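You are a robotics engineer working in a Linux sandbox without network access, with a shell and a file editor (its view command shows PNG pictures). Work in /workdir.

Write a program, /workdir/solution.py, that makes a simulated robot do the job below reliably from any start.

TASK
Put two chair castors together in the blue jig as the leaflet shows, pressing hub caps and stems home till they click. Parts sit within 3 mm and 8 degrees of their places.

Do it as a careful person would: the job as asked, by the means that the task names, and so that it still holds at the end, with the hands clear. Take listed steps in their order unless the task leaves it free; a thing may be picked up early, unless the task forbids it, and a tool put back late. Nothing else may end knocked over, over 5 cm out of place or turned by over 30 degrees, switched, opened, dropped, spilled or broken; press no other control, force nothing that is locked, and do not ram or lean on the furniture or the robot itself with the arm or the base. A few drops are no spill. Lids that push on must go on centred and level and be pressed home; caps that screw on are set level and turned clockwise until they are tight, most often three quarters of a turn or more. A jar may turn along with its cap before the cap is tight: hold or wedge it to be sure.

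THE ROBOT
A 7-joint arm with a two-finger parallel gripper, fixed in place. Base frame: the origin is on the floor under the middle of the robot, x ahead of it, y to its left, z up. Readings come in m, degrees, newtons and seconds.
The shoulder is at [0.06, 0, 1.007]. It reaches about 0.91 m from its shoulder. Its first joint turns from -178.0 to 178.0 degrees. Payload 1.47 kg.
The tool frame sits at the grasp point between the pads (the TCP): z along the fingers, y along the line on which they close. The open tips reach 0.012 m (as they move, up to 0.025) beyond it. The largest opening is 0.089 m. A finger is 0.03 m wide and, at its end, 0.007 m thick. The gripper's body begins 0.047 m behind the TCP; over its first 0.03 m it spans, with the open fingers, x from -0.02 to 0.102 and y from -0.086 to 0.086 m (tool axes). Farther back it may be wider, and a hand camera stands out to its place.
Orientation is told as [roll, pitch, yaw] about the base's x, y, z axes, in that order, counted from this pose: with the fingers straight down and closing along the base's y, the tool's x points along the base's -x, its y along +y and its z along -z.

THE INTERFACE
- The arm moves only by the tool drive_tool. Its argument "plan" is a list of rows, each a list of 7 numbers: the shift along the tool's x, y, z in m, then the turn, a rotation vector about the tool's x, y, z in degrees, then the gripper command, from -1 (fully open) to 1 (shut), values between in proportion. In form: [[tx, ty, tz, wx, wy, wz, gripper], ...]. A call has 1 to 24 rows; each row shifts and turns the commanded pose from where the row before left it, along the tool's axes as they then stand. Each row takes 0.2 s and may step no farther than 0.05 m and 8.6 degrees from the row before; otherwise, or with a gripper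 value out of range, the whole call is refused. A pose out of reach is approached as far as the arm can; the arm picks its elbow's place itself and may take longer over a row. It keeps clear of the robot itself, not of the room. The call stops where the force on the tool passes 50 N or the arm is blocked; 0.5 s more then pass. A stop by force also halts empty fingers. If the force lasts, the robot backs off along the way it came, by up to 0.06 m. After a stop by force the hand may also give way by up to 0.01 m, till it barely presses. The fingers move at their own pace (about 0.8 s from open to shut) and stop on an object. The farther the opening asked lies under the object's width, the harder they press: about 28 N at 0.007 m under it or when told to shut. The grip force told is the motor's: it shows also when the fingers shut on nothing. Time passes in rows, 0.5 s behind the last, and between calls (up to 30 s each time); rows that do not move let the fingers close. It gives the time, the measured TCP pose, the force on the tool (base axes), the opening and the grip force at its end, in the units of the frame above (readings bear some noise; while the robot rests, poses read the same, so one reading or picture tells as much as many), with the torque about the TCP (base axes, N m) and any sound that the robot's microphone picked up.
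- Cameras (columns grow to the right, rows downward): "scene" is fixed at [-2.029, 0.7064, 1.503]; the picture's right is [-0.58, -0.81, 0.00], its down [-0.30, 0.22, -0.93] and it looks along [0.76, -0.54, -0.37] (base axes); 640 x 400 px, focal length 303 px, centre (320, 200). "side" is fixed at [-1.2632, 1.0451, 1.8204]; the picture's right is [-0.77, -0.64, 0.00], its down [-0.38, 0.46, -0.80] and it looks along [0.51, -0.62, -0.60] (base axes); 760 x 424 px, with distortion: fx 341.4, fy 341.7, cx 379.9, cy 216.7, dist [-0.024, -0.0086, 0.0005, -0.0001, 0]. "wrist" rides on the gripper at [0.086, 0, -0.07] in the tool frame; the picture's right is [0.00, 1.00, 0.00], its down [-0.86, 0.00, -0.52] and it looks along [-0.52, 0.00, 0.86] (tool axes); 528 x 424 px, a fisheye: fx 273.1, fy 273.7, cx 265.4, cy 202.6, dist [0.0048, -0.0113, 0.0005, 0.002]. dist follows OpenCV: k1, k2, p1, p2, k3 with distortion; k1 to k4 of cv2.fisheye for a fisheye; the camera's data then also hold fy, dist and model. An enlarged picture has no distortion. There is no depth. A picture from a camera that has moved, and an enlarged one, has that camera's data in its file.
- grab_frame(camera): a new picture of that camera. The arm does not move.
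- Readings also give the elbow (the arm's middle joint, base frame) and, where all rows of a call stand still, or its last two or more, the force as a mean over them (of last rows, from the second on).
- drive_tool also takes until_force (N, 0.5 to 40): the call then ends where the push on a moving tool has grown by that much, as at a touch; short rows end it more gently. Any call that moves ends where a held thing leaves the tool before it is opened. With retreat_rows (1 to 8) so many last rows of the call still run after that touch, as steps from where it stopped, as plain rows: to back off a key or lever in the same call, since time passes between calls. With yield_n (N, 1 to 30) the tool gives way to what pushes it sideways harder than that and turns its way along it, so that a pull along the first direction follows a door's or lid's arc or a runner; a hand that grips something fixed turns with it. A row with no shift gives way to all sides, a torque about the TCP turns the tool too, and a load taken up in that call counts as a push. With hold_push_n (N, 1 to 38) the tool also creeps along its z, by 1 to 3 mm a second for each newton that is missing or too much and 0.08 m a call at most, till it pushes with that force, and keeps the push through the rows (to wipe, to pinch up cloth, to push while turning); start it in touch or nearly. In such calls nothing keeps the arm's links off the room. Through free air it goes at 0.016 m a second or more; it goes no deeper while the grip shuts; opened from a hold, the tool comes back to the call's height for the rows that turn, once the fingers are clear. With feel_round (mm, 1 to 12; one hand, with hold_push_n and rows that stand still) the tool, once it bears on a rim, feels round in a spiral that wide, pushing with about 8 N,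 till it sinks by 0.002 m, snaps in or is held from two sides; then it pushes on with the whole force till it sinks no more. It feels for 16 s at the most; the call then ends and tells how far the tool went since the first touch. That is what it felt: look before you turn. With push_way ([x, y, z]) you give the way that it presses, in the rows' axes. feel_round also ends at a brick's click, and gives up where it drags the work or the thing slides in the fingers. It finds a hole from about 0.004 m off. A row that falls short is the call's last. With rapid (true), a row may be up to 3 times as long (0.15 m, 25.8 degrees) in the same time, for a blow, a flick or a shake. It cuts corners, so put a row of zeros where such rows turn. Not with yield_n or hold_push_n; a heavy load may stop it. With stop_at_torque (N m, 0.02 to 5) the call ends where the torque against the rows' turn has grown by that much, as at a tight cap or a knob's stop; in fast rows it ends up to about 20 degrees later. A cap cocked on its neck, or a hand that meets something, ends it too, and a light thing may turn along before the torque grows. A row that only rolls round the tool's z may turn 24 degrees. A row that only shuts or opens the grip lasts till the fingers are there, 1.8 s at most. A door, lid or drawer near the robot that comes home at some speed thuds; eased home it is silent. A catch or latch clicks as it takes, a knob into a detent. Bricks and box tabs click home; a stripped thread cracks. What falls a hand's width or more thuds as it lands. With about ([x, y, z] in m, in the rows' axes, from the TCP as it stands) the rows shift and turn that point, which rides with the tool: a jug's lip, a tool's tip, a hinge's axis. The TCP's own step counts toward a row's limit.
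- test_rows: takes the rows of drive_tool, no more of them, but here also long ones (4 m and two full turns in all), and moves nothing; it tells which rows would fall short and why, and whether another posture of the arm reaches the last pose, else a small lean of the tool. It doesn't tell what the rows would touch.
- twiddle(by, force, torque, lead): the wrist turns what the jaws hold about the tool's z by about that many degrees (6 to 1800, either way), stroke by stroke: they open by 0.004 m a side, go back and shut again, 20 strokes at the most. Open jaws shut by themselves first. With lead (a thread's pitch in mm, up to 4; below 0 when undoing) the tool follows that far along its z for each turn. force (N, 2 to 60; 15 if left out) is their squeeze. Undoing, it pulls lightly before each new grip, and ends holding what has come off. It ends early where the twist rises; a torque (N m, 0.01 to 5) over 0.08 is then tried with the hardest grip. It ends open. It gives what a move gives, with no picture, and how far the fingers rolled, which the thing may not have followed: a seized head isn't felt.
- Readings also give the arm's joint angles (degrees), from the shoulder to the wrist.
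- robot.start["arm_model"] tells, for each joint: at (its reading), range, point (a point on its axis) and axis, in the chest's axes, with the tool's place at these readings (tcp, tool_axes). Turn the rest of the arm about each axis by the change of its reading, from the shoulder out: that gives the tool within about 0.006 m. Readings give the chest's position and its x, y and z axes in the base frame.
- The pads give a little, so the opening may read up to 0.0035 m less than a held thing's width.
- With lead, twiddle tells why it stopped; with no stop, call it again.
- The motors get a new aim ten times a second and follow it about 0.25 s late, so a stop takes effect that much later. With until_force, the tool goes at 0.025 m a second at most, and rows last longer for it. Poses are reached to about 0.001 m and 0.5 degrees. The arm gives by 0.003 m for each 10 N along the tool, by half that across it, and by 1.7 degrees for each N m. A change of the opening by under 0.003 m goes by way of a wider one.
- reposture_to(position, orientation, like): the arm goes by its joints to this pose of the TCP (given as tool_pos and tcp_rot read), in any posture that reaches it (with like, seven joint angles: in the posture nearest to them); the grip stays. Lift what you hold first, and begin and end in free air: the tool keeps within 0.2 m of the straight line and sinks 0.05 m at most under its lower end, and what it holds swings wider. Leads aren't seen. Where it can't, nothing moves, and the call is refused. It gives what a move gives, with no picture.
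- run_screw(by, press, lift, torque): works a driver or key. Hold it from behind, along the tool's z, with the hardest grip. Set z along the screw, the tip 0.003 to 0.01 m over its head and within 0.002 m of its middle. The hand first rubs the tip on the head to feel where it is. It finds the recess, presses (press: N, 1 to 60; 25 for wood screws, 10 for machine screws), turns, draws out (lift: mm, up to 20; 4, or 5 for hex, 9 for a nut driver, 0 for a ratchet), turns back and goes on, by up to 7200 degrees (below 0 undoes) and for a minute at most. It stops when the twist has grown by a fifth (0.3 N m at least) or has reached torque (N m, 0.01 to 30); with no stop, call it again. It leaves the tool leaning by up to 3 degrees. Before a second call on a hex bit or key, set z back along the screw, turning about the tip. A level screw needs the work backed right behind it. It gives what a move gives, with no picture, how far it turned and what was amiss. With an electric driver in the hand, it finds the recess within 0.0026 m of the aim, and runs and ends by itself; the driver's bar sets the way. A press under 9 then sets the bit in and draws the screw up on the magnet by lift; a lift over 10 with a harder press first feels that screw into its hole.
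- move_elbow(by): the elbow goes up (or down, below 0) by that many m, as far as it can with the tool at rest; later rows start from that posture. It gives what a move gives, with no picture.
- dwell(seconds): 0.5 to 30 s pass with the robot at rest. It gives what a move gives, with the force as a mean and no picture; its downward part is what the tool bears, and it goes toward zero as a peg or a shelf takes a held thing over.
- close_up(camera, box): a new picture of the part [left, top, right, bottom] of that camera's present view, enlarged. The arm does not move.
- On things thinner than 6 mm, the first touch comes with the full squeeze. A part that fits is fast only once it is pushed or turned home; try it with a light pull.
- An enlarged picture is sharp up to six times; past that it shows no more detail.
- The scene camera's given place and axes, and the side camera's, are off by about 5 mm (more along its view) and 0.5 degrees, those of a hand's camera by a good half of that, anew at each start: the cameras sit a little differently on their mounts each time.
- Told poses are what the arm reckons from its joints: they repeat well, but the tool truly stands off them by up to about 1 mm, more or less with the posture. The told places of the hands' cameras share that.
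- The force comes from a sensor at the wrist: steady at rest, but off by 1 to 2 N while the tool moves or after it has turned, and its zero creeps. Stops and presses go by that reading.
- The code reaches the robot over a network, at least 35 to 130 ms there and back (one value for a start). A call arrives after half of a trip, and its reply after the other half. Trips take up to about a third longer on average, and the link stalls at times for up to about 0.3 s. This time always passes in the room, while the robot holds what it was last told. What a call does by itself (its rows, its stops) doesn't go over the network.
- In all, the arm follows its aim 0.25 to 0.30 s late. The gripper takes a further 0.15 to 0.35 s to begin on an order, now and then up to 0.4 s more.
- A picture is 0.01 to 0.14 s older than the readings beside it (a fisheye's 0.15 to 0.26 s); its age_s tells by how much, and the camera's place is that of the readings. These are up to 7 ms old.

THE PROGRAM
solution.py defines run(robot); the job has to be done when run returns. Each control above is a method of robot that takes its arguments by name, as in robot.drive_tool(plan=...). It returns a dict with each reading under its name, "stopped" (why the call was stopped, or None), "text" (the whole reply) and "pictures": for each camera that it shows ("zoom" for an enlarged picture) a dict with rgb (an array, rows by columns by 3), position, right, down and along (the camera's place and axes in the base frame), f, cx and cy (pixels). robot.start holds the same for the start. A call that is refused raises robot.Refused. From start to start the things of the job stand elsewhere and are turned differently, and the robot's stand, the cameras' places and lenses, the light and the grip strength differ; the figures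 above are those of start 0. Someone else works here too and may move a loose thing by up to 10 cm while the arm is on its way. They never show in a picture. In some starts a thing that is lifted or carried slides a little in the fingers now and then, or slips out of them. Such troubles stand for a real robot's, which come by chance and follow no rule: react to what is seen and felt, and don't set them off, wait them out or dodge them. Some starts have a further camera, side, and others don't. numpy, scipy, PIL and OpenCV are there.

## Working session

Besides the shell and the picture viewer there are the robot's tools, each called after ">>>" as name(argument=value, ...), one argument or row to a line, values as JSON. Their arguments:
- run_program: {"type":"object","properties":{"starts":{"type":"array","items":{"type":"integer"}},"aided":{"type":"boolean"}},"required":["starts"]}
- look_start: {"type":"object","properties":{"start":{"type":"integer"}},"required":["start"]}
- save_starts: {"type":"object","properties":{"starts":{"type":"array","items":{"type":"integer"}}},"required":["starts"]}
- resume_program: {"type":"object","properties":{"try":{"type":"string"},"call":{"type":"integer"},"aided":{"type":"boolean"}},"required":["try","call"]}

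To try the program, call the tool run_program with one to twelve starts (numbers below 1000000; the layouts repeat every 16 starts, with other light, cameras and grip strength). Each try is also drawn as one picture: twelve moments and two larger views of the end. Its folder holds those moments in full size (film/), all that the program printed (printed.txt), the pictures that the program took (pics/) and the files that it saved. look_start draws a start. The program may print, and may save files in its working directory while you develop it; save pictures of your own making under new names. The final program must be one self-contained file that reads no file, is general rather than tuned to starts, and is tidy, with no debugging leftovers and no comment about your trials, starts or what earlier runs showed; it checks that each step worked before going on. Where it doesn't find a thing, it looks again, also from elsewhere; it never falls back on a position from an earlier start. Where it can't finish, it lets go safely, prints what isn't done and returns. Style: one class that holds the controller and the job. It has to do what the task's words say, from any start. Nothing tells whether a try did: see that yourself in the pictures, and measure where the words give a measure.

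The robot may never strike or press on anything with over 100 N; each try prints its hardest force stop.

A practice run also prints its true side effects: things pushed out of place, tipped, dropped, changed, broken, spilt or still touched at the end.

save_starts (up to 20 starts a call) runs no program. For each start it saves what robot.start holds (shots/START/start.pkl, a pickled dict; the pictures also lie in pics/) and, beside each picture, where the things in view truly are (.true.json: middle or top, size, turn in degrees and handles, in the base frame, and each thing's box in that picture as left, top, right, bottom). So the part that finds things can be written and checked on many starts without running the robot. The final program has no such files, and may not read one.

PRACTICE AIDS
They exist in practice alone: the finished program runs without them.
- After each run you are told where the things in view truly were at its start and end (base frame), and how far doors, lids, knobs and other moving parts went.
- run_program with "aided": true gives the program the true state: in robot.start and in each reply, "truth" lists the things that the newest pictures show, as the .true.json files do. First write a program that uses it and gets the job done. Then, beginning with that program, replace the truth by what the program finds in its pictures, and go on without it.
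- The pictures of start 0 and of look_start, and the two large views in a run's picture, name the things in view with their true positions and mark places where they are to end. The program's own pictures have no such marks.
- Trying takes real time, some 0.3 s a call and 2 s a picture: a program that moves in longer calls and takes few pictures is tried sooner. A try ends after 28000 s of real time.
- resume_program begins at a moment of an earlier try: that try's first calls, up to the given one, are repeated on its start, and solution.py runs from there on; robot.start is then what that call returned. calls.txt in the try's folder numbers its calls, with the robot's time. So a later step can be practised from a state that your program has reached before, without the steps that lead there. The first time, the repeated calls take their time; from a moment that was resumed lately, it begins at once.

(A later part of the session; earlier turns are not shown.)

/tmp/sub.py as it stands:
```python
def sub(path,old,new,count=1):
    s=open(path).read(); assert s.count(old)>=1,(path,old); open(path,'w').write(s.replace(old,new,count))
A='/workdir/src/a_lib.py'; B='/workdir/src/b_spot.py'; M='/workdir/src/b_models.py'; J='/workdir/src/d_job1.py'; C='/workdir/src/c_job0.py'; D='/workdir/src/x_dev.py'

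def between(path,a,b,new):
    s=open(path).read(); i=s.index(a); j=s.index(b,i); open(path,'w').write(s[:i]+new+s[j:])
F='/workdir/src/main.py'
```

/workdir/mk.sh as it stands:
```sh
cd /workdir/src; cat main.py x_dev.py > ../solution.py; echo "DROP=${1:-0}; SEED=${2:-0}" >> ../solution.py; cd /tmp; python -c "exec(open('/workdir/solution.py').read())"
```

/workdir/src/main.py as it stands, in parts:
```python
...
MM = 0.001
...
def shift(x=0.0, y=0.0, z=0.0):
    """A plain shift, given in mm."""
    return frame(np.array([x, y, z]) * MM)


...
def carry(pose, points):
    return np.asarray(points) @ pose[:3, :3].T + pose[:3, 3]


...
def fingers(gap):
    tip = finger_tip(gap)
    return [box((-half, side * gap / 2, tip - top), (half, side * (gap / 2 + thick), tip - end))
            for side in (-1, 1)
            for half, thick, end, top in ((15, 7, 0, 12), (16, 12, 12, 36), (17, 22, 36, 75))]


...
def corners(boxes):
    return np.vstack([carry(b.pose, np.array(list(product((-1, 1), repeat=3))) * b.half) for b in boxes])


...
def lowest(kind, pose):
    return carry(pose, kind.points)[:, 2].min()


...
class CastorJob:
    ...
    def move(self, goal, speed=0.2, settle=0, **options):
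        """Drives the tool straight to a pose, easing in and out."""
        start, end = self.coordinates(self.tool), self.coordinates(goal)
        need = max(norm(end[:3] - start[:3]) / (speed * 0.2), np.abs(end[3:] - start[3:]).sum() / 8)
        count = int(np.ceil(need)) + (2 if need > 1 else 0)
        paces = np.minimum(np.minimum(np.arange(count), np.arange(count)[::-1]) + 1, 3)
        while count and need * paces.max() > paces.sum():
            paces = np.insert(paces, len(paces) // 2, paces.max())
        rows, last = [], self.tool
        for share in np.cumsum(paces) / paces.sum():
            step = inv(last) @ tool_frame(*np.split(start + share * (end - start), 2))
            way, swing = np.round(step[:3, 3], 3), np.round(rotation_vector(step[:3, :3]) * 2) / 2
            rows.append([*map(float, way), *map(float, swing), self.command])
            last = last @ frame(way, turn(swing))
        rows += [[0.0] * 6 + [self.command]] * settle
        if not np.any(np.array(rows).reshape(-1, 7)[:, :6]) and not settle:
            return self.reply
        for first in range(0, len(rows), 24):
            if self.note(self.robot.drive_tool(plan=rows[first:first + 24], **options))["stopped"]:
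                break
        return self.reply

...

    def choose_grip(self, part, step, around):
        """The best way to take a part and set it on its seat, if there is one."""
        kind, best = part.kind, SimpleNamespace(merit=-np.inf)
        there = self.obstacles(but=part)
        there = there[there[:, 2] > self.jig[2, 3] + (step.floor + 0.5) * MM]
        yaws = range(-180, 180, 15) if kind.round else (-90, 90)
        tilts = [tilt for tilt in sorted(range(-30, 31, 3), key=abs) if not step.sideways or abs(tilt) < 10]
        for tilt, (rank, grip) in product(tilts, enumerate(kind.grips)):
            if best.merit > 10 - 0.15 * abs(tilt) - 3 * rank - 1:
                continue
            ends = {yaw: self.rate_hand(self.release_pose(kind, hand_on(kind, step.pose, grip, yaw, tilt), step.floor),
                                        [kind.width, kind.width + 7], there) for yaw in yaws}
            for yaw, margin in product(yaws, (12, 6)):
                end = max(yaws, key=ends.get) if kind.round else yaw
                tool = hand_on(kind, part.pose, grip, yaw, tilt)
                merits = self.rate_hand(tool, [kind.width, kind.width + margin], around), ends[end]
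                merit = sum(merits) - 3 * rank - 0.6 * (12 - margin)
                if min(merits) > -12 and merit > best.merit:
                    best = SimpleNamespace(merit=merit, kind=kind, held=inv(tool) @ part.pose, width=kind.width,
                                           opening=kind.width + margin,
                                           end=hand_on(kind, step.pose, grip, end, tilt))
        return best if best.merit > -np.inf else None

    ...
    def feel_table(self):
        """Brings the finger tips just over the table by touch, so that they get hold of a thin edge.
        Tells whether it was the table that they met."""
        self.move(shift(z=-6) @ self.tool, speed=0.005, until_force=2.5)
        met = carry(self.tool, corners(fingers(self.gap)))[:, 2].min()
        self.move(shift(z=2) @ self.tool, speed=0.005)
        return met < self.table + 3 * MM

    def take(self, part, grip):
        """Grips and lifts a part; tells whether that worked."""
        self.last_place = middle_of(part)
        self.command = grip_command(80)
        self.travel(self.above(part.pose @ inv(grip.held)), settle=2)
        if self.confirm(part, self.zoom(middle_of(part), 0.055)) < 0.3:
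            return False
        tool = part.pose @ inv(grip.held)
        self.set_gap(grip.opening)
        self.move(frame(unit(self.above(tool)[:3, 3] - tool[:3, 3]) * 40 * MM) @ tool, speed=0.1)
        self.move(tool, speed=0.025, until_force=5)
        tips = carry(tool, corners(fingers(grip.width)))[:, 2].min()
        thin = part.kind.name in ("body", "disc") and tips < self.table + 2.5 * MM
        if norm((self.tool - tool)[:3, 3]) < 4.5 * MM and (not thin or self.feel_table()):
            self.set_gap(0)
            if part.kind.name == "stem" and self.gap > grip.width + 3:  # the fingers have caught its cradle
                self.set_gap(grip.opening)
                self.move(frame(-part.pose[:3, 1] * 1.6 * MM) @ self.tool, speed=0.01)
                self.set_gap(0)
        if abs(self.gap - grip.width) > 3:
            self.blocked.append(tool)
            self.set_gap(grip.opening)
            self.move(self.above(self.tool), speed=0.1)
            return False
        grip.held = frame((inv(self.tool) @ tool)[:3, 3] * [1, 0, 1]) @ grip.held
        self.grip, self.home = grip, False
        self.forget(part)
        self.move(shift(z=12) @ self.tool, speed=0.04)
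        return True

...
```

```bash
cd /workdir && python - <<'E'
exec(open('/tmp/sub.py').read())
sub(F,"self.move(shift(z=2) @ self.tool, speed=0.005)","self.move(shift(z=1.2) @ self.tool, speed=0.005)")
sub(F,'''    def choose_grip(self, part, step, around):''','''    def is_thin(self, part):
        """Whether a part lies on the bare table with only a thin edge to be taken by."""
        return part.kind.name in ("body", "disc") and lowest(part.kind, part.pose) < self.table + 2 * MM

    def choose_grip(self, part, step, around):''')
sub(F,'''        for tilt, (rank, grip) in product(tilts, enumerate(kind.grips)):
            if best.merit > 10 - 0.15 * abs(tilt) - 3 * rank - 1:
                continue
''','''        for tilt, (rank, grip) in product(tilts, enumerate(kind.grips)):
            cost = 3 * rank + 0.4 * abs(tilt) * self.is_thin(part)
            if best.merit > 9 - 0.15 * abs(tilt) - cost:
                continue
''')
sub(F,"merit = sum(merits) - 3 * rank - 0.6 * (12 - margin)","merit = sum(merits) - cost - 0.6 * (12 - margin)")
sub(F,'''        tips = carry(tool, corners(fingers(grip.width)))[:, 2].min()
        thin = part.kind.name in ("body", "disc") and tips < self.table + 2.5 * MM
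        if norm((self.tool - tool)[:3, 3]) < 4.5 * MM and (not thin or self.feel_table()):''',
'''        low = self.is_thin(part) and carry(tool, corners(fingers(grip.width)))[:, 2].min() < self.table + 2.5 * MM
        if norm((self.tool - tool)[:3, 3]) < 4.5 * MM and (not low or self.feel_table()):''')
E
awk 'length>120' src/main.py; cp src/main.py src_v3/main_037.py; bash mk.sh "dict(body=0.8,disc=0.6,cap=0.2,axle=0.3,stem=0.2,wheel=0.1)" 5
```

```text
(no output)
```

>>> run_program(
  starts=[240,241,243,245,252],
)

```text
start 240: the program ran to its end; ended at 1330 s after 693 calls; force stops 0; side effects: none; picture: runs/037_start240/film.png
truly, at the start (base frame, m): castor axle middle [0.088, 0.564, 0.759], turned -103.0 degrees; grey castor wheel middle [0.159, 0.616, 0.739], turned -40.0 degrees; grey castor wheel middle [0.089, 0.655, 0.739], turned 135.0 degrees; castor body middle [0.222, 0.703, 0.757], turned -45.0 degrees; brake disc middle [0.245, 0.488, 0.752], turned -42.0 degrees; castor axle middle [0.276, 0.37, 0.759], turned -28.0 degrees; grey castor wheel middle [0.478, 0.317, 0.739], turned 136.0 degrees; grey castor wheel middle [0.546, 0.277, 0.739], turned 48.0 degrees; castor body middle [0.539, 0.435, 0.757], turned -42.0 degrees; brake disc middle [0.337, 0.405, 0.752], turned -42.0 degrees; hub cap middle [0.314, 0.744, 0.736], turned -144.0 degrees; castor stem middle [0.224, 0.529, 0.758], turned -42.0 degrees; hub cap middle [0.346, 0.532, 0.736], turned 38.0 degrees; castor stem middle [0.38, 0.388, 0.758], turned -42.0 degrees; stylus box middle [0.559, 0.209, 0.738], turned -45.0 degrees; battery middle [0.603, 0.151, 0.739], turned -45.0 degrees
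truly, at the end (base frame, m): grey castor wheel middle [0.366, 0.635, 0.784], turned -39.0 degrees; grey castor wheel middle [0.451, 0.55, 0.784], turned -45.0 degrees; castor body middle [0.443, 0.534, 0.77], turned -44.0 degrees; grey castor wheel middle [0.452, 0.55, 0.755], turned 137.0 degrees; grey castor wheel middle [0.367, 0.635, 0.755], turned -42.0 degrees; castor body middle [0.358, 0.619, 0.77], turned -45.0 degrees; hub cap middle [0.452, 0.551, 0.799], turned -163.0 degrees; castor stem middle [0.421, 0.492, 0.769], turned -44.0 degrees; hub cap middle [0.367, 0.635, 0.799], turned -145.0 degrees; castor stem middle [0.336, 0.578, 0.769], turned -45.0 degrees; castor parts board middle [0.302, 0.458, 0.743], turned -42.0 degrees; body rest middle [0.542, 0.439, 0.745], turned -42.0 degrees; body rest middle [0.224, 0.707, 0.745], turned -45.0 degrees; stylus box middle [0.559, 0.209, 0.738], turned -45.0 degrees; cable box middle [0.651, 0.301, 0.739], turned -45.0 degrees; leaflet middle [0.496, 0.795, 0.863], turned -45.0 degrees
Both castors are put together, with caps and stems clicked home.
[1, 3, 1, 1, 2, 2, 3, 1, 1, 1, 2, 1, 1, 1]

start 241: the program ran to its end; ended at 2040 s after 923 calls; force stops 1, the hardest at 66 N; side effects: none; picture: runs/037_start241/film.png
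truly, at the start (base frame, m): castor axle middle [0.264, 0.445, 0.759], turned 57.0 degrees; grey castor wheel middle [0.123, 0.406, 0.739], turned 16.0 degrees; grey castor wheel middle [0.175, 0.569, 0.739], turned 83.0 degrees; castor body middle [0.283, 0.653, 0.757], turned -51.0 degrees; brake disc middle [0.237, 0.353, 0.752], turned -45.0 degrees; castor axle middle [0.069, 0.447, 0.759], turned 55.0 degrees; grey castor wheel middle [0.395, 0.154, 0.739], turned -132.0 degrees; grey castor wheel middle [0.481, 0.12, 0.739], turned -94.0 degrees; castor body middle [0.539, 0.231, 0.757], turned -46.0 degrees; brake disc middle [0.325, 0.265, 0.752], turned -45.0 degrees; castor stem middle [0.218, 0.395, 0.758], turned -45.0 degrees; phone middle [0.129, 0.697, 0.812], turned 45.0 degrees; display tablet middle [0.096, 0.73, 0.811], turned 45.0 degrees; castor parts board middle [0.292, 0.32, 0.743], turned -45.0 degrees; device block middle [0.113, 0.713, 0.745], turned -45.0 degrees; body rest middle [0.287, 0.657, 0.745], turned -51.0 degrees
truly, at the end (base frame, m): castor axle middle [0.452, 0.409, 0.771], turned 56.0 degrees; grey castor wheel middle [0.452, 0.409, 0.755], turned 11.0 degrees; grey castor wheel middle [0.367, 0.494, 0.755], turned 171.0 degrees; castor body middle [0.358, 0.477, 0.77], turned -44.0 degrees; castor axle middle [0.366, 0.494, 0.771], turned -114.0 degrees; grey castor wheel middle [0.451, 0.409, 0.784], turned -132.0 degrees; grey castor wheel middle [0.366, 0.494, 0.784], turned 172.0 degrees; castor body middle [0.443, 0.392, 0.77], turned -45.0 degrees; hub cap middle [0.366, 0.494, 0.799], turned -124.0 degrees; castor stem middle [0.336, 0.436, 0.769], turned -44.0 degrees; hub cap middle [0.452, 0.409,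 0.799], turned 81.0 degrees; castor stem middle [0.421, 0.351, 0.769], turned -45.0 degrees; castor parts board middle [0.292, 0.32, 0.743], turned -45.0 degrees; body rest middle [0.501, 0.274, 0.745], turned -45.0 degrees; leaflet middle [0.599, 0.555, 0.863], turned -59.0 degrees; stylus box middle [0.559, 0.068, 0.738], turned -45.0 degrees
Both castors are put together, with caps and stems clicked home.
[4, 1, 1, 1, 2, 7, 2, 2, 1, 1, 1, 1, 1, 1]

start 243: the program ran to its end; ended at 1482 s after 603 calls; force stops 0; side effects: none; picture: runs/037_start243/film.png
truly, at the start (base frame, m): castor axle middle [0.189, 0.465, 0.759], turned -16.0 degrees; grey castor wheel middle [0.127, 0.634, 0.739], turned -50.0 degrees; grey castor wheel middle [0.066, 0.682, 0.739], turned -41.0 degrees; castor body middle [0.234, 0.766, 0.757], turned -48.0 degrees; brake disc middle [0.202, 0.53, 0.752], turned -45.0 degrees; castor axle middle [0.159, 0.691, 0.759], turned 119.0 degrees; grey castor wheel middle [0.327, 0.313, 0.739], turned -88.0 degrees; grey castor wheel middle [0.465, 0.31, 0.739], turned -154.0 degrees; castor body middle [0.534, 0.432, 0.757], turned -76.0 degrees; brake disc middle [0.289, 0.442, 0.752], turned -45.0 degrees; castor stem middle [0.182, 0.571, 0.758], turned -45.0 degrees; hub cap middle [0.39, 0.471, 0.736], turned -40.0 degrees; castor stem middle [0.331, 0.423, 0.758], turned -45.0 degrees; castor parts board middle [0.257, 0.497, 0.743], turned -45.0 degrees
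truly, at the end (base frame, m): grey castor wheel middle [0.331, 0.671, 0.784], turned -48.0 degrees; grey castor wheel middle [0.416, 0.586, 0.755], turned 49.0 degrees; castor body middle [0.324, 0.565, 0.749], turned 59.0 degrees; castor axle middle [0.416, 0.586, 0.771], turned -82.0 degrees; grey castor wheel middle [0.332, 0.671, 0.755], turned -89.0 degrees; grey castor wheel middle [0.465, 0.31, 0.739], turned -154.0 degrees; castor body middle [0.323, 0.654, 0.77], turned -45.0 degrees; brake disc middle [0.289, 0.442, 0.752], turned -45.0 degrees; hub cap middle [0.4, 0.689, 0.736], turned 88.0 degrees; castor stem middle [0.235, 0.568, 0.75], turned -45.0 degrees; hub cap middle [0.331, 0.671, 0.799], turned -43.0 degrees; castor stem middle [0.301, 0.613, 0.769], turned -45.0 degrees; castor parts board middle [0.257, 0.497, 0.743], turned -45.0 degrees; body rest middle [0.237, 0.77, 0.745], turned -48.0 degrees; leaflet middle [0.509, 0.805, 0.863], turned -37.0 degrees; phone middle [0.094, 0.873, 0.812], turned 45.0 degrees
truly, parts that move: kit box right front ear turns from 90 (shut) to 0 (open) degrees: -0 at the start, -0 to -0 on the way, -0 at the end
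Not done: castor 2 still lacks body, disc, wheel, cap, stem, as no body could be found.
[1, 3, 1, 3, 2, 2, 1, 0, 1, 0, 1, 0, 2, 0]

start 245: the program ran to its end; ended at 1610 s after 856 calls; force stops 0; side effects: none; picture: runs/037_start245/film.png
truly, at the start (base frame, m): castor axle middle [0.232, 0.361, 0.759], turned 16.0 degrees; grey castor wheel middle [0.094, 0.598, 0.739], turned -69.0 degrees; grey castor wheel middle [-0.037, 0.641, 0.739], turned 12.0 degrees; castor body middle [0.166, 0.72, 0.757], turned -58.0 degrees; brake disc middle [0.166, 0.494, 0.752], turned -45.0 degrees; castor axle middle [0.048, 0.669, 0.759], turned -8.0 degrees; grey castor wheel middle [0.389, 0.348, 0.739], turned -46.0 degrees; grey castor wheel middle [0.4, 0.25, 0.739], turned 150.0 degrees; castor body middle [0.512, 0.483, 0.757], turned -30.0 degrees; brake disc middle [0.254, 0.407, 0.752], turned -45.0 degrees; hub cap middle [0.32, 0.755, 0.736], turned 138.0 degrees; castor stem middle [0.147, 0.536, 0.758], turned -45.0 degrees; hub cap middle [0.525, 0.346, 0.736], turned 9.0 degrees; castor stem middle [0.296, 0.387, 0.758], turned -45.0 degrees; castor parts board middle [0.221, 0.462, 0.743], turned -45.0 degrees
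truly, at the end (base frame, m): grey castor wheel middle [0.38, 0.551, 0.784], turned -78.0 degrees; grey castor wheel middle [0.381, 0.551, 0.755], turned 108.0 degrees; castor body middle [0.287, 0.619, 0.77], turned -45.0 degrees; brake disc middle [0.381, 0.551, 0.773], turned -44.0 degrees; castor axle middle [0.296, 0.635, 0.771], turned -10.0 degrees; grey castor wheel middle [0.296, 0.635, 0.755], turned -48.0 degrees; grey castor wheel middle [0.296, 0.636, 0.784], turned 92.0 degrees; castor body middle [0.372, 0.534, 0.77], turned -44.0 degrees; brake disc middle [0.296, 0.636, 0.773], turned 26.0 degrees; hub cap middle [0.381, 0.551, 0.799], turned 123.0 degrees; castor stem middle [0.265, 0.578, 0.769], turned -45.0 degrees; hub cap middle [0.296, 0.636, 0.801], turned -93.0 degrees; castor stem middle [0.35, 0.492, 0.769], turned -44.0 degrees; castor parts board middle [0.221, 0.462, 0.743], turned -45.0 degrees; body rest middle [0.514, 0.488, 0.745], turned -30.0 degrees; stylus box middle [0.488, 0.209, 0.738], turned -45.0 degrees
Both castors are put together, with caps and stems clicked home.
[1, 1, 1, 2, 5, 1, 2, 2, 1, 2, 4, 1, 1, 1]

start 252: the program ran to its end; ended at 1038 s after 591 calls; force stops 0; side effects: none; picture: runs/037_start252/film.png
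truly, at the start (base frame, m): castor axle middle [0.372, 0.412, 0.759], turned -48.0 degrees; grey castor wheel middle [0.147, 0.505, 0.739], turned -33.0 degrees; grey castor wheel middle [0.094, 0.584, 0.739], turned -64.0 degrees; castor body middle [0.245, 0.674, 0.757], turned -28.0 degrees; brake disc middle [0.231, 0.422, 0.752], turned -46.0 degrees; castor axle middle [0.584, 0.424, 0.759], turned -117.0 degrees; grey castor wheel middle [0.381, 0.237, 0.739], turned 45.0 degrees; grey castor wheel middle [0.493, 0.22, 0.739], turned 116.0 degrees; castor body middle [0.535, 0.348, 0.757], turned -45.0 degrees; brake disc middle [0.317, 0.333, 0.752], turned -46.0 degrees; hub cap middle [0.425, 0.28, 0.736], turned 172.0 degrees; castor stem middle [0.212, 0.464, 0.758], turned -46.0 degrees; hub cap middle [0.207, 0.556, 0.736], turned 97.0 degrees; castor stem middle [0.358, 0.313, 0.758], turned -46.0 degrees; stylus box middle [0.559, 0.139, 0.738], turned -45.0 degrees; battery middle [0.603, 0.08, 0.739], turned -45.0 degrees
truly, at the end (base frame, m): grey castor wheel middle [0.452, 0.48, 0.755], turned -35.0 degrees; grey castor wheel middle [0.451, 0.48, 0.784], turned -45.0 degrees; castor body middle [0.358, 0.548, 0.77], turned -45.0 degrees; brake disc middle [0.367, 0.565, 0.773], turned 1.0 degrees; grey castor wheel middle [0.366, 0.565, 0.784], turned 41.0 degrees; grey castor wheel middle [0.366, 0.565, 0.755], turned 25.0 degrees; castor body middle [0.443, 0.463, 0.77], turned -44.0 degrees; brake disc middle [0.451, 0.48, 0.773], turned 92.0 degrees; hub cap middle [0.367, 0.565, 0.799], turned -179.0 degrees; castor stem middle [0.336, 0.507, 0.769], turned -45.0 degrees; hub cap middle [0.451, 0.48, 0.799], turned 95.0 degrees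; castor stem middle [0.421, 0.422, 0.769], turned -44.0 degrees; castor parts board middle [0.285, 0.389, 0.743], turned -46.0 degrees; body rest middle [0.538, 0.352, 0.745], turned -45.0 degrees; stylus box middle [0.559, 0.139, 0.738], turned -45.0 degrees; cable box middle [0.651, 0.231, 0.739], turned -45.0 degrees
Both castors are put together, with caps and stems clicked home.
[1, 1, 1, 1, 1, 3, 1, 1, 1, 2, 1, 1, 2, 1]
```

```bash
cd /workdir && awk '/^cap/{p=1} /^stem/{p=0} p' runs/037_start245/log.txt | cut -c1-150; bash /tmp/L.sh 037_start241 037_start243 | cut -c1-420
```

```text
cap 1 t=1197 call 608
   confirm cap [296.3 -32.1 -16. ] q 0.98
   grip 9.1 tilt 0 open 12
   confirm cap [296.4 -32.  -16. ] q 0.90
   take True gap 22.0
   test drop 0.87 [39, 39, 63, 63, 81, 81, 81]
   at [-61.3   8.7  90.6] gap 28.1
   proud None [-0.2 -0.3  6.3] m 0.10
cap 2 t=1238 call 636
   examine cap [-11.2   4.8  12.1] merit 0.83>0.85 tilt 179 low 16.0
   seek cap found 16s
   grip None
   turn -72.2 tilt 12 lay 63 up [ 84. -48. -26.]
   confirm cap [-10.7   4.8  12.1] q 0.85
   take True gap 22.0
      ! 667   SHORT
   laid down [ 240. -160.   -1.]
cap 3 t=1325 call 668
      ! 669   SHORT
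   examine cap [ 232.6 -152.2   -4.9] merit 0.84>0.91 tilt 90 low 0.0
   seek cap found 33s
   grip None
   turn -12.7 tilt 18 lay 51 up [ -0. -36.  93.]
   confirm cap [ 232.5 -152.    -4.9] q 0.94
   take True gap 22.0
   laid down [ 240.  -120.    -2.3]
cap 4 t=1397 call 705
   examine cap [ 237.7 -118.7  -16. ] merit 0.80>0.93 tilt 0 low 0.0
   seek cap found 30s
   grip 10.0 tilt 0 open 12
   confirm cap [ 237.5 -118.9  -16. ] q 0.93
   take True gap 21.6
   hold [-0.9  0.   0.2] [ 0.  -0.3  0. ] q 0.92 gap 21.6
   left 1.1 of 7 [-0.6, -0.8, 3.3]
   proud 1.5 [-0.   0.2  1.5] m 0.89
   press [0.0, -0.4, 2.0] True snap
   proud 1.6 [-0.1  0.3  1.6] m 0.90
cap 1 t=1479 call 760
   confirm cap [-137.9  112.9  -16. ] q 0.89
   grip 0.4 tilt 24 open 12
   confirm cap [-138.   112.9  -16. ] q 0.96
   take True gap 22.0
   hold [-0.4  0.   0.1] [0.  0.3 0. ] q 0.81 gap 22.0
   left 1.2 of 7 [0.2, -0.2, 2.1]
   proud 1.3 [-0.5  0.4  1.3] m 0.91
   press [0.1, -1.2, 5.2] True snap
   proud 0.7 [-0.3  0.5  0.7] m 0.91
== 037_start241

axle 1 t=66; grip 9 tilt 0; test drop 0.92 [31, 31, 31]; proud None m 0.21
axle 2 t=109; seek axle found 14s; grip 10 tilt 0; hold [-2 -0 4] [-0 0 -0 ] q 0.61 gap 8.0; left -0 of 4; proud None m 0.20
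axle 3 t=156; examine axle [-69 10 -1] 0.57>0.30 tilt 14 low 12.0; examine axle [-69 5 7] 0.48>0.69 tilt 94 low 12.0; seek axle found 34s; grip None; turn -22 tilt 14 lay 63 up [ -0 -29 96]; laid down [-180 -140 7]
axle 4 t=266; seek axle found 20s; grip 10 tilt 0; left 1 of 4; proud 0 m 0.87
body 1 t=460; grip 5 tilt 3; test drop 0.06 [82, 82, 62]
body 2 t=489; ! 283 SHORT; seek body found 39s; grip 5 tilt 3; left 6 of 36; proud 0 m 0.72
body 1 t=562; grip 9 tilt 0; test drop 0.14 [26, 26, 41, 41, 63, 63, 63]; ! 331 stopped in row 5: the held thing left the tool; the commanded pose is ; ! 332 stopped in row 9: the force on the tool passed its limit at 66 N (the ; laid down [-200 -60 -2]
body 2 t=600; examine body [-70 10 18] 0.51>0.32 tilt 14 low 20.9; examine body [-69 10 17] 0.44>0.64 tilt 0 low 25.3; examine body [107 -44 14] 0.65>0.67 tilt 157 low 0.0; seek body found 281s; grip None; turn -52 tilt 26 lay 63 up [ 0 96 29]; take False gap 20.0
body 3 t=904; examine body [107 -43 14] 0.67>0.65 tilt 157 low 0.0; grip None; turn -55 tilt 19 lay 63 up [ 0 99 16]; laid down [-200 -140 26]
body 4 t=982; examine body [-249 -88 -3] 0.73>0.68 tilt 162 low 0.0; seek body found 73s; grip None; turn -61 tilt 31 lay 51 up [ 2 100 -8]; laid down [-200 -80 28]
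body 5 t=1102; examine body [-296 -53 -3] 0.72>0.76 tilt 162 low 0.0; seek body found 78s; grip None; turn -66 tilt 25 lay 63 up [ 2 -100 -8]; laid down [-200 -140 23]
body 6 t=1228; examine body [-189 -146 5 ] 0.52>0.87 tilt 90 low 0.0; seek body found 81s; grip None; turn -4 tilt 36 lay 51 up [ -0 -5 100]; laid down [-200 -180 -1]
body 7 t=1366; examine body [-206 -158 -11] 0.72>0.82 tilt 12 low 0.0; seek body found 75s; grip -3 tilt 12; hold [-1 -0 0] [-0 2 -3] q 0.64 gap 53.2; left -0 of 36; proud 0 m 0.72
disc 1 t=1494; grip 3 tilt 0; test drop 0.60 [34, 34, 48, 48, 62, 62, 62]; proud None m 0.07
disc 2 t=1540; seek disc found 13s; grip -5 tilt 6; left -0 of 30; proud 1 m 0.91
disc 1 t=1602; grip 3 tilt 0; test drop 0.15 [35, 35, 62, 62, 62]
disc 2 t=1633; examine disc [ -60 -176 4] 0.75>0.86 tilt 37 low 12.0; seek disc found 15s; grip -1 tilt 7; left 6 of 30; proud 1 m 0.90
cap 1 t=1794; grip 10 tilt 0; left 3 of 7; left 3 of 7; left 3 of 7; left 3 of 7; left 3 of 7; left 3 of 7; hold [ 0 -0 -2] [-0 -0 -0 ] q 0.84 gap 21.6; left 5 of 7; left 0 of 7; proud 1 m 0.84; proud 0 m 0.85
== 037_start243

axle 1 t=108; grip 9 tilt 0; ! 88 stopped in row 8: the held thing left the tool; the commanded pose is ; DROPPED [-115 -57 65] gap 0.0; proud 0 m 0.91
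axle 2 t=138; examine axle [-189 -89 -4] 0.54>0.63 tilt 98 low 0.0; seek axle found 20s; grip None; turn -18 tilt 42 lay 39 up [ -0 -29 96]; laid down [ 200 -160 7]
axle 3 t=217; seek axle found 18s; grip 10 tilt 0; left 0 of 4; proud 0 m 0.92
wheel 1 t=323; grip 10 tilt 0; take False gap 66.9
wheel 2 t=345
wheel 3 t=350; grip 9 tilt 0; left 0 of 54; proud -0 m 0.84
body 1 t=404; grip 4 tilt 6; test drop 0.05 [76, 76, 61]
body 2 t=431; examine body [245 4 6] 0.70>0.83 tilt 0 low 14.5; seek body found 62s; grip 4 tilt 6; left 6 of 36; proud 0 m 0.80
body 1 t=537; grip 0 tilt 30; test drop 0.69 [27, 27, 49, 49, 68, 68, 60]; proud None m 0.20
body 2 t=580; examine body [-46 -46 5] 0.56>0.20 tilt 92 low 0.0; examine body [-71 10 24] 0.46>0.34 tilt 176 low 19.9; examine body [-70 10 20] 0.45>0.68 tilt 6 low 25.5; examine body [ -83 -117 24] 0.53>-0.18 tilt 105 low -8.1; examine body [ -74 -113 20] -0.18>-0.14 tilt 74 low -8.3; examine body [314 2 42] 0.66>0.16 tilt 60 low 4.5; examine body [-293 -115 25] 0.71>0.16 tilt 55 low 6.6; examine body [ 312 -370 29
disc 1 t=1256; grip -3 tilt 18; left 4 of 30; ! 480 SHORT; ! 481 SHORT; proud 0 m 0.95
stem 1 t=1405; grip 10 tilt 0; test drop 1.04 [39, 39, 39]; proud None m -0.00
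stem 2 t=1439; grip 10 tilt 0; left 0 of 18; proud -0 m 0.80
real 2275 cpu 965 rss 312
```

```bash
cd /workdir && awk '$1>=738 && $1<=760 || $1>=780 && $1<=800' runs/037_start245/spy.txt | sed 's/drive_tool//; s/{.until_force.: /uf/; s/J \[.*\]//' | cut -c1-170; grep -h -B3 -A1 "press" runs/02[3-8]*/log.txt runs/037*/log.txt | grep -A2 -B1 "^   proud" | grep -A1 press | grep proud | awk '{print $2}' | sort -n | tr '\n' ' '
```

```text
738  5 {} t 1450.4 [0.3487, 0.5064, 0.8185] [0.2, 0.4, -135.2] F [0.1, -0.1, -0.2] gap 0.0216    
739  1 {} t 1451.4 [0.3476, 0.507, 0.8388] [0.2, 0.4, -135.2] F [-0.2, 0.0, 0.0] gap 0.0216    
740  9 {} t 1453.7 [0.2947, 0.6339, 0.8397] [-0.2, 0.1, -135.3] F [0.1, 0.0, -0.3] gap 0.0216    
741  3 {} t 1454.9 [0.2957, 0.6345, 0.8385] [-0.2, 0.1, -134.8] F [0.2, 0.0, -0.3] gap 0.0216    
743  1 {} t 1455.8 [0.2958, 0.6346, 0.8398] [-0.2, 0.1, -134.8] F [-0.1, 0.1, -0.2] gap 0.0216    
744  4 uf5} t 1457.2 [0.2957, 0.634, 0.8317] [-0.2, 0.1, -134.8] F [0.0, -0.1, 0.0] gap 0.0216    
745  8 uf6} t 1459.3 [0.2961, 0.635, 0.821] [-0.3, 0.2, -134.8] F [-0.6, -0.8, 3.3] gap 0.0216    
746  1 {} t 1460.5 [0.2964, 0.6351, 0.8188] [-0.1, -0.2, -134.8] F [-0.2, 0.1, 0.2] gap 0.0288    
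747  4 {} t 1461.9 [0.2962, 0.6348, 0.8431] [-0.1, -0.2, -134.8] F [0.1, 0.0, 0.0] gap 0.0288    
748  4 {} t 1464.0 [0.2963, 0.635, 0.9161] [-0.2, 0.0, -134.7] F [0.1, 0.1, -0.1] gap 0.0887    
749  4 {} t 1465.4 [0.2648, 0.604, 0.9157] [0.1, 0.2, -135.2] F [-0.1, 0.3, 0.0] gap 0.0887    
750  4 {} t 1466.8 [0.266, 0.6041, 0.9173] [0.1, 0.2, -135.2] F [0.1, 0.1, -0.2] gap 0.0887    
752  1 {} t 1469.1 [0.2659, 0.6041, 0.9172] [0.1, 0.2, -135.2] F [0.0, 0.1, -0.1] gap 0.0    
753  4 {} t 1470.5 [0.2955, 0.6329, 0.9166] [0.1, 0.2, -135.2] F [-0.2, -0.2, 0.1] gap 0.0    
754  4 {} t 1471.8 [0.2952, 0.6345, 0.8425] [0.1, 0.2, -135.2] F [0.0, 0.0, 0.1] gap 0.0    
755  9 uf5} t 1474.2 [0.2955, 0.6351, 0.8311] [0.1, 0.2, -135.2] F [0.0, -0.4, 2.0] gap 0.0   snap 
756  1 {} t 1475.0 [0.2955, 0.6348, 0.835] [0.1, 0.2, -135.2] F [0.1, 0.2, -0.1] gap 0.0    
757  5 {} t 1476.6 [0.2956, 0.6348, 0.9166] [0.2, 0.0, -135.2] F [-0.2, -0.3, -0.2] gap 0.0887    
758  4 {} t 1477.9 [0.2654, 0.6034, 0.9157] [0.3, 0.0, -135.1] F [0.4, -0.1, -0.3] gap 0.0887    
759  4 {} t 1479.3 [0.2656, 0.6036, 0.9168] [-0.4, 0.2, -135.2] F [0.2, 0.1, 0.0] gap 0.0887    
781  1 {} t 1507.7 [0.3798, 0.5483, 0.8433] [0.4, 23.9, -135.2] F [0.0, -0.1, -0.4] gap 0.022    
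782  5 uf5} t 1509.3 [0.3802, 0.5483, 0.8357] [-0.2, 23.7, -134.9] F [-0.1, 0.1, -0.1] gap 0.022    
783  9 uf6} t 1511.6 [0.3789, 0.5489, 0.8245] [0.4, 24.0, -135.2] F [0.2, -0.2, 2.1] gap 0.022    
784  1 {} t 1512.8 [0.3789, 0.5489, 0.8232] [0.4, 23.9, -135.2] F [0.1, -0.2, 0.0] gap 0.0288    
785  4 {} t 1514.2 [0.379, 0.5497, 0.8481] [0.3, 24.0, -135.2] F [-0.1, -0.2, -0.2] gap 0.0288    
786  4 {} t 1516.1 [0.3792, 0.5496, 0.916] [0.5, 23.9, -135.1] F [0.3, -0.1, 0.0] gap 0.0887    
787  6 {} t 1517.9 [0.3511, 0.5187, 0.9162] [0.0, 0.2, -135.1] F [0.8, 0.2, -0.2] gap 0.0887    
788  4 {} t 1519.2 [0.3513, 0.5189, 0.9165] [0.0, 0.2, -135.1] F [0.7, 0.4, -0.3] gap 0.0887    
790  1 {} t 1521.2 [0.3508, 0.519, 0.9166] [-0.2, -0.2, -135.1] F [0.6, 0.3, -0.2] gap 0.0    
791  4 {} t 1522.6 [0.3811, 0.5498, 0.9159] [-0.2, -0.2, -135.1] F [0.8, 0.3, -0.2] gap 0.0    
792  4 {} t 1523.9 [0.3808, 0.5502, 0.8421] [-0.2, -0.2, -135.1] F [1.0, 0.2, -0.5] gap 0.0    
793  9 uf5} t 1526.3 [0.3806, 0.5493, 0.8307] [-0.2, -0.1, -135.1] F [-0.1, 0.1, 1.9] gap 0.0    
794  4 uf30} t 1527.7 [0.3806, 0.5497, 0.8298] [-0.1, -0.1, -135.1] F [0.1, -1.2, 5.2] gap 0.0   snap 
795  1 {} t 1528.4 [0.3802, 0.5492, 0.8304] [-0.1, -0.2, -135.1] F [0.1, -0.1, 0.1] gap 0.0    
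796  5 {} t 1530.0 [0.3807, 0.5489, 0.9177] [0.0, -0.2, -135.0] F [-0.3, 0.2, 0.0] gap 0.0887    
797  4 {} t 1531.4 [0.3508, 0.5199, 0.9156] [0.0, -0.2, -135.0] F [0.1, -0.1, -0.1] gap 0.0887    
798  4 {} t 1532.7 [0.3501, 0.5187, 0.9159] [0.0, -0.3, -135.0] F [-0.1, 0.2, 0.0] gap 0.0887    
800  8 {} t 1535.2 [0.1227, 0.509, 0.9163] [-0.2, 0.4, -135.0] F [-0.1, 0.0, 0.1] gap 0.0887    
-1.5 -1.4 -1.3 -1.3 -1.3 -1.3 -1.2 -1.1 -1.1 -1.1 -1.1 -1.1 -1.1 -1.1 -1.1 -1.1 -1.1 -1.1 -1.1 -1.1 -1.0 -1.0 -1.0 -1.0 -1.0 -1.0 -1.0 -1.0 -1.0 -1.0 -1.0 -1.0 -0.9 -0.9 -0.9 -0.9 -0.9 -0.9 -0.9 -0.9 -0.9 -0.9 -0.9 -0.9 -0.9 -0.8 -0.8 -0.8 -0.8 -0.8 -0.8 -0.8 -0.8 -0.8 -0.8 -0.7 -0.7 -0.7 -0.7 -0.7 -0.7 -0.6 -0.6 -0.5 -0.4 -0.0 -0.0 0.0 0.1 0.2 0.2 0.2 0.2 0.3 0.3 0.3 0.3 0.3 0.4 0.4 0.4 0.4 0.4 0.4 0.4 0.4 0.5 0.5 0.5 0.5 0.5 0.5 0.5 0.5 0.5 0.6 0.6 0.6 0.6 0.6 0.6 0.6 0.6 0.6 0.7 0.7 0.7 0.7 0.7 0.8 1.6 
```

```bash
cd /workdir && wc -l src/main.py && cat mk.sh mkr.sh && grep -n "def " src/main.py
```

```text
1511 src/main.py
cd /workdir/src; cat main.py x_dev.py > ../solution.py; echo "DROP=${1:-0}; SEED=${2:-0}" >> ../solution.py; cd /tmp; python -c "exec(open('/workdir/solution.py').read())"
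# usage: mkr.sh RUN CALL "LAST_PLACE" UPTO
cd /workdir/src; cat main.py x_dev.py x_resume.py > ../solution.py; echo "DROP=0; SEED=0; RUN='$1'; CALL=$2; LASTP=$3; UPTO=$4" >> ../solution.py; cd /tmp; python -c "exec(open('/workdir/solution.py').read())"
24:def turn(vector):
28:def rotation_vector(axes):
32:def frame(origin=(0, 0, 0), axes=np.eye(3)):
38:def shift(x=0.0, y=0.0, z=0.0):
43:def spin(axis, angle):
47:def carry(pose, points):
51:def nudged(pose, step):
56:def unit(vectors):
60:def angle_between(a, b):
64:def heading(vector):
68:def tool_frame(position, angles):
72:def grid(reach, step, axes=(X, Y)):
80:def box(low, high):
85:def lathe(profile, pose=np.eye(4), arc=None):
100:def ring(radius, pose):
105:def placed(solids, pose):
109:def distance(solids, points):
130:def edges_of(solid, eye, spacing):
161:def visible_edges(solids, eye, spacing, screens=()):
174:def make_view(picture, pose):
183:def project(view, points):
193:def in_picture(view, pixels, margin=0):
197:def pixel_size(view, point):
201:def sample(image, pixels):
210:def log_colour(view, blur):
217:def edge_maps(view, blur):
230:def normals_at(view, points, tangents):
236:def edge_score(view, points, tangents, shifts, blur):
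248:def nearest_edges(view, points, tangents, reach):
268:def model_edges(view, solids, pose, screens=(), spacing=None):
277:def search(view, solids, poses, reach, screens=(), axes=(X, Y)):
291:def fit_edges(terms, slack, reaches=(6, 4, 2.5, 2), step=None):
300:    def misses(step):
319:def refine(view, solids, pose, slack, screens=(), reaches=(6, 4, 2.5, 2)):
331:def finger_tip(gap):
336:def pad_face(gap, side):
341:def fingers(gap):
351:def outline_points(solids, spacing=2):
358:def corners(boxes):
362:def grip_command(gap):
398:def sphere(count):
407:def unrest(heights):
419:def make_kind(name, solids, middle, probes, height, tumbles, grips, width, handles,
449:def lowest(kind, pose):
453:def turned(kind, pose, other):
458:def hand_on(kind, pose, grip, yaw, tilt):
466:def cross(radius, z):
470:def tipped(first, last):
509:def make_step(jig, station, name, seat, floor, depth):
521:def middle_of(part):
525:def apart(one, other):
529:def clash(one, other):
534:def on_level(view, pixels, height):
541:def stands_out(view, solids, pose):
550:def likeness(view, kind, pose, blur=1.0, screens=()):
571:def jiggle(views, kind, pose, screens, pace, steps=4):
585:def rough_poses(view, kind, lies, floor, grey):
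622:def spot(view, kind, lies, floor, grey):
637:def off_colour(view, table, grey):
646:def changes(view, earlier, table, places):
675:    def __init__(self, robot):
704:    def note(self, reply):
714:    def wrist_at(self, pose):
719:    def spare_reach(self, pose):
723:    def wrist_bend(self, pose):
730:    def coordinates(self, pose):
737:    def move(self, goal, speed=0.2, settle=0, **options):
759:    def raise_elbow(self):
764:    def is_twisted(self):
768:    def untwist(self):
779:    def wide_view(self):
783:    def zoom(self, point, radius):
793:    def vantage(self, point, distance, yaw, above_middle=18):
805:    def sight_jig(self, view):
824:    def match_jig(self, view, pose, reach):
829:    def find_jig(self):
850:    def calibrate(self):
859:        def term(view, solids, pose=None):
861:            def place(step):
891:    def fitted(self):
895:    def due(self):
898:    def screens(self, but=None):
905:    def loose(self, kind):
908:    def needed(self, kind):
911:    def forget(self, part):
914:    def look_down(self, point, distance, radius, aside=0):
925:    def is_fitted(self, view, part):
931:    def scan(self, point, distance, radius):
946:    def survey(self):
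957:    def settled(self, kind, pose):
975:    def confirm(self, part, view, reach=5 * MM):
982:    def examine(self, part):
1000:    def triangulate(self, kind, pose, views):
1002:        def fit(pose, reaches):
1006:        def merit(pose):
1021:    def seek(self, kind):
1047:    def locate(self, kind):
1066:    def obstacles(self, but=None):
1073:    def surroundings(self, part):
1083:    def rate_hand(self, tool, gaps, obstacles):
1106:    def release_pose(self, kind, tool, floor):
1111:    def is_thin(self, part):
1115:    def choose_grip(self, part, step, around):
1139:    def free_spots(self):
1149:    def choose_turn(self, part, step, around):
1188:    def set_gap(self, gap):
1192:    def underside(self, tool):
1197:    def relief(self):
1209:    def safe_height(self, tool, relief):
1219:    def hovering(self, tool):
1223:    def travel(self, goal, settle=0):
1240:    def above(self, tool):
1245:    def feel_table(self):
1253:    def take(self, part, grip):
1282:    def release(self):
1290:    def lay_down(self, lean=None):
1295:        def tool_at(spot, yaw):
1300:        def merit(tool):
1315:    def check_hold(self):
1334:    def aligned(self, seat):
1340:    def still_to_go(self, step, seat):
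1344:    def insert(self, step):
1367:    def press(self, way):
1376:    def force_along(self, way):
1379:    def press_home(self, step, proud):
1381:        def pose(tilt):
1393:    def proud(self, step):
1406:    def finish(self, step):
1417:    def prepare(self):
1425:    def try_step(self, step):
1451:    def recover(self):
1469:    def advance(self, step):
1479:    def stand_clear(self):
1488:    def work(self):
1510:def run(robot):
```

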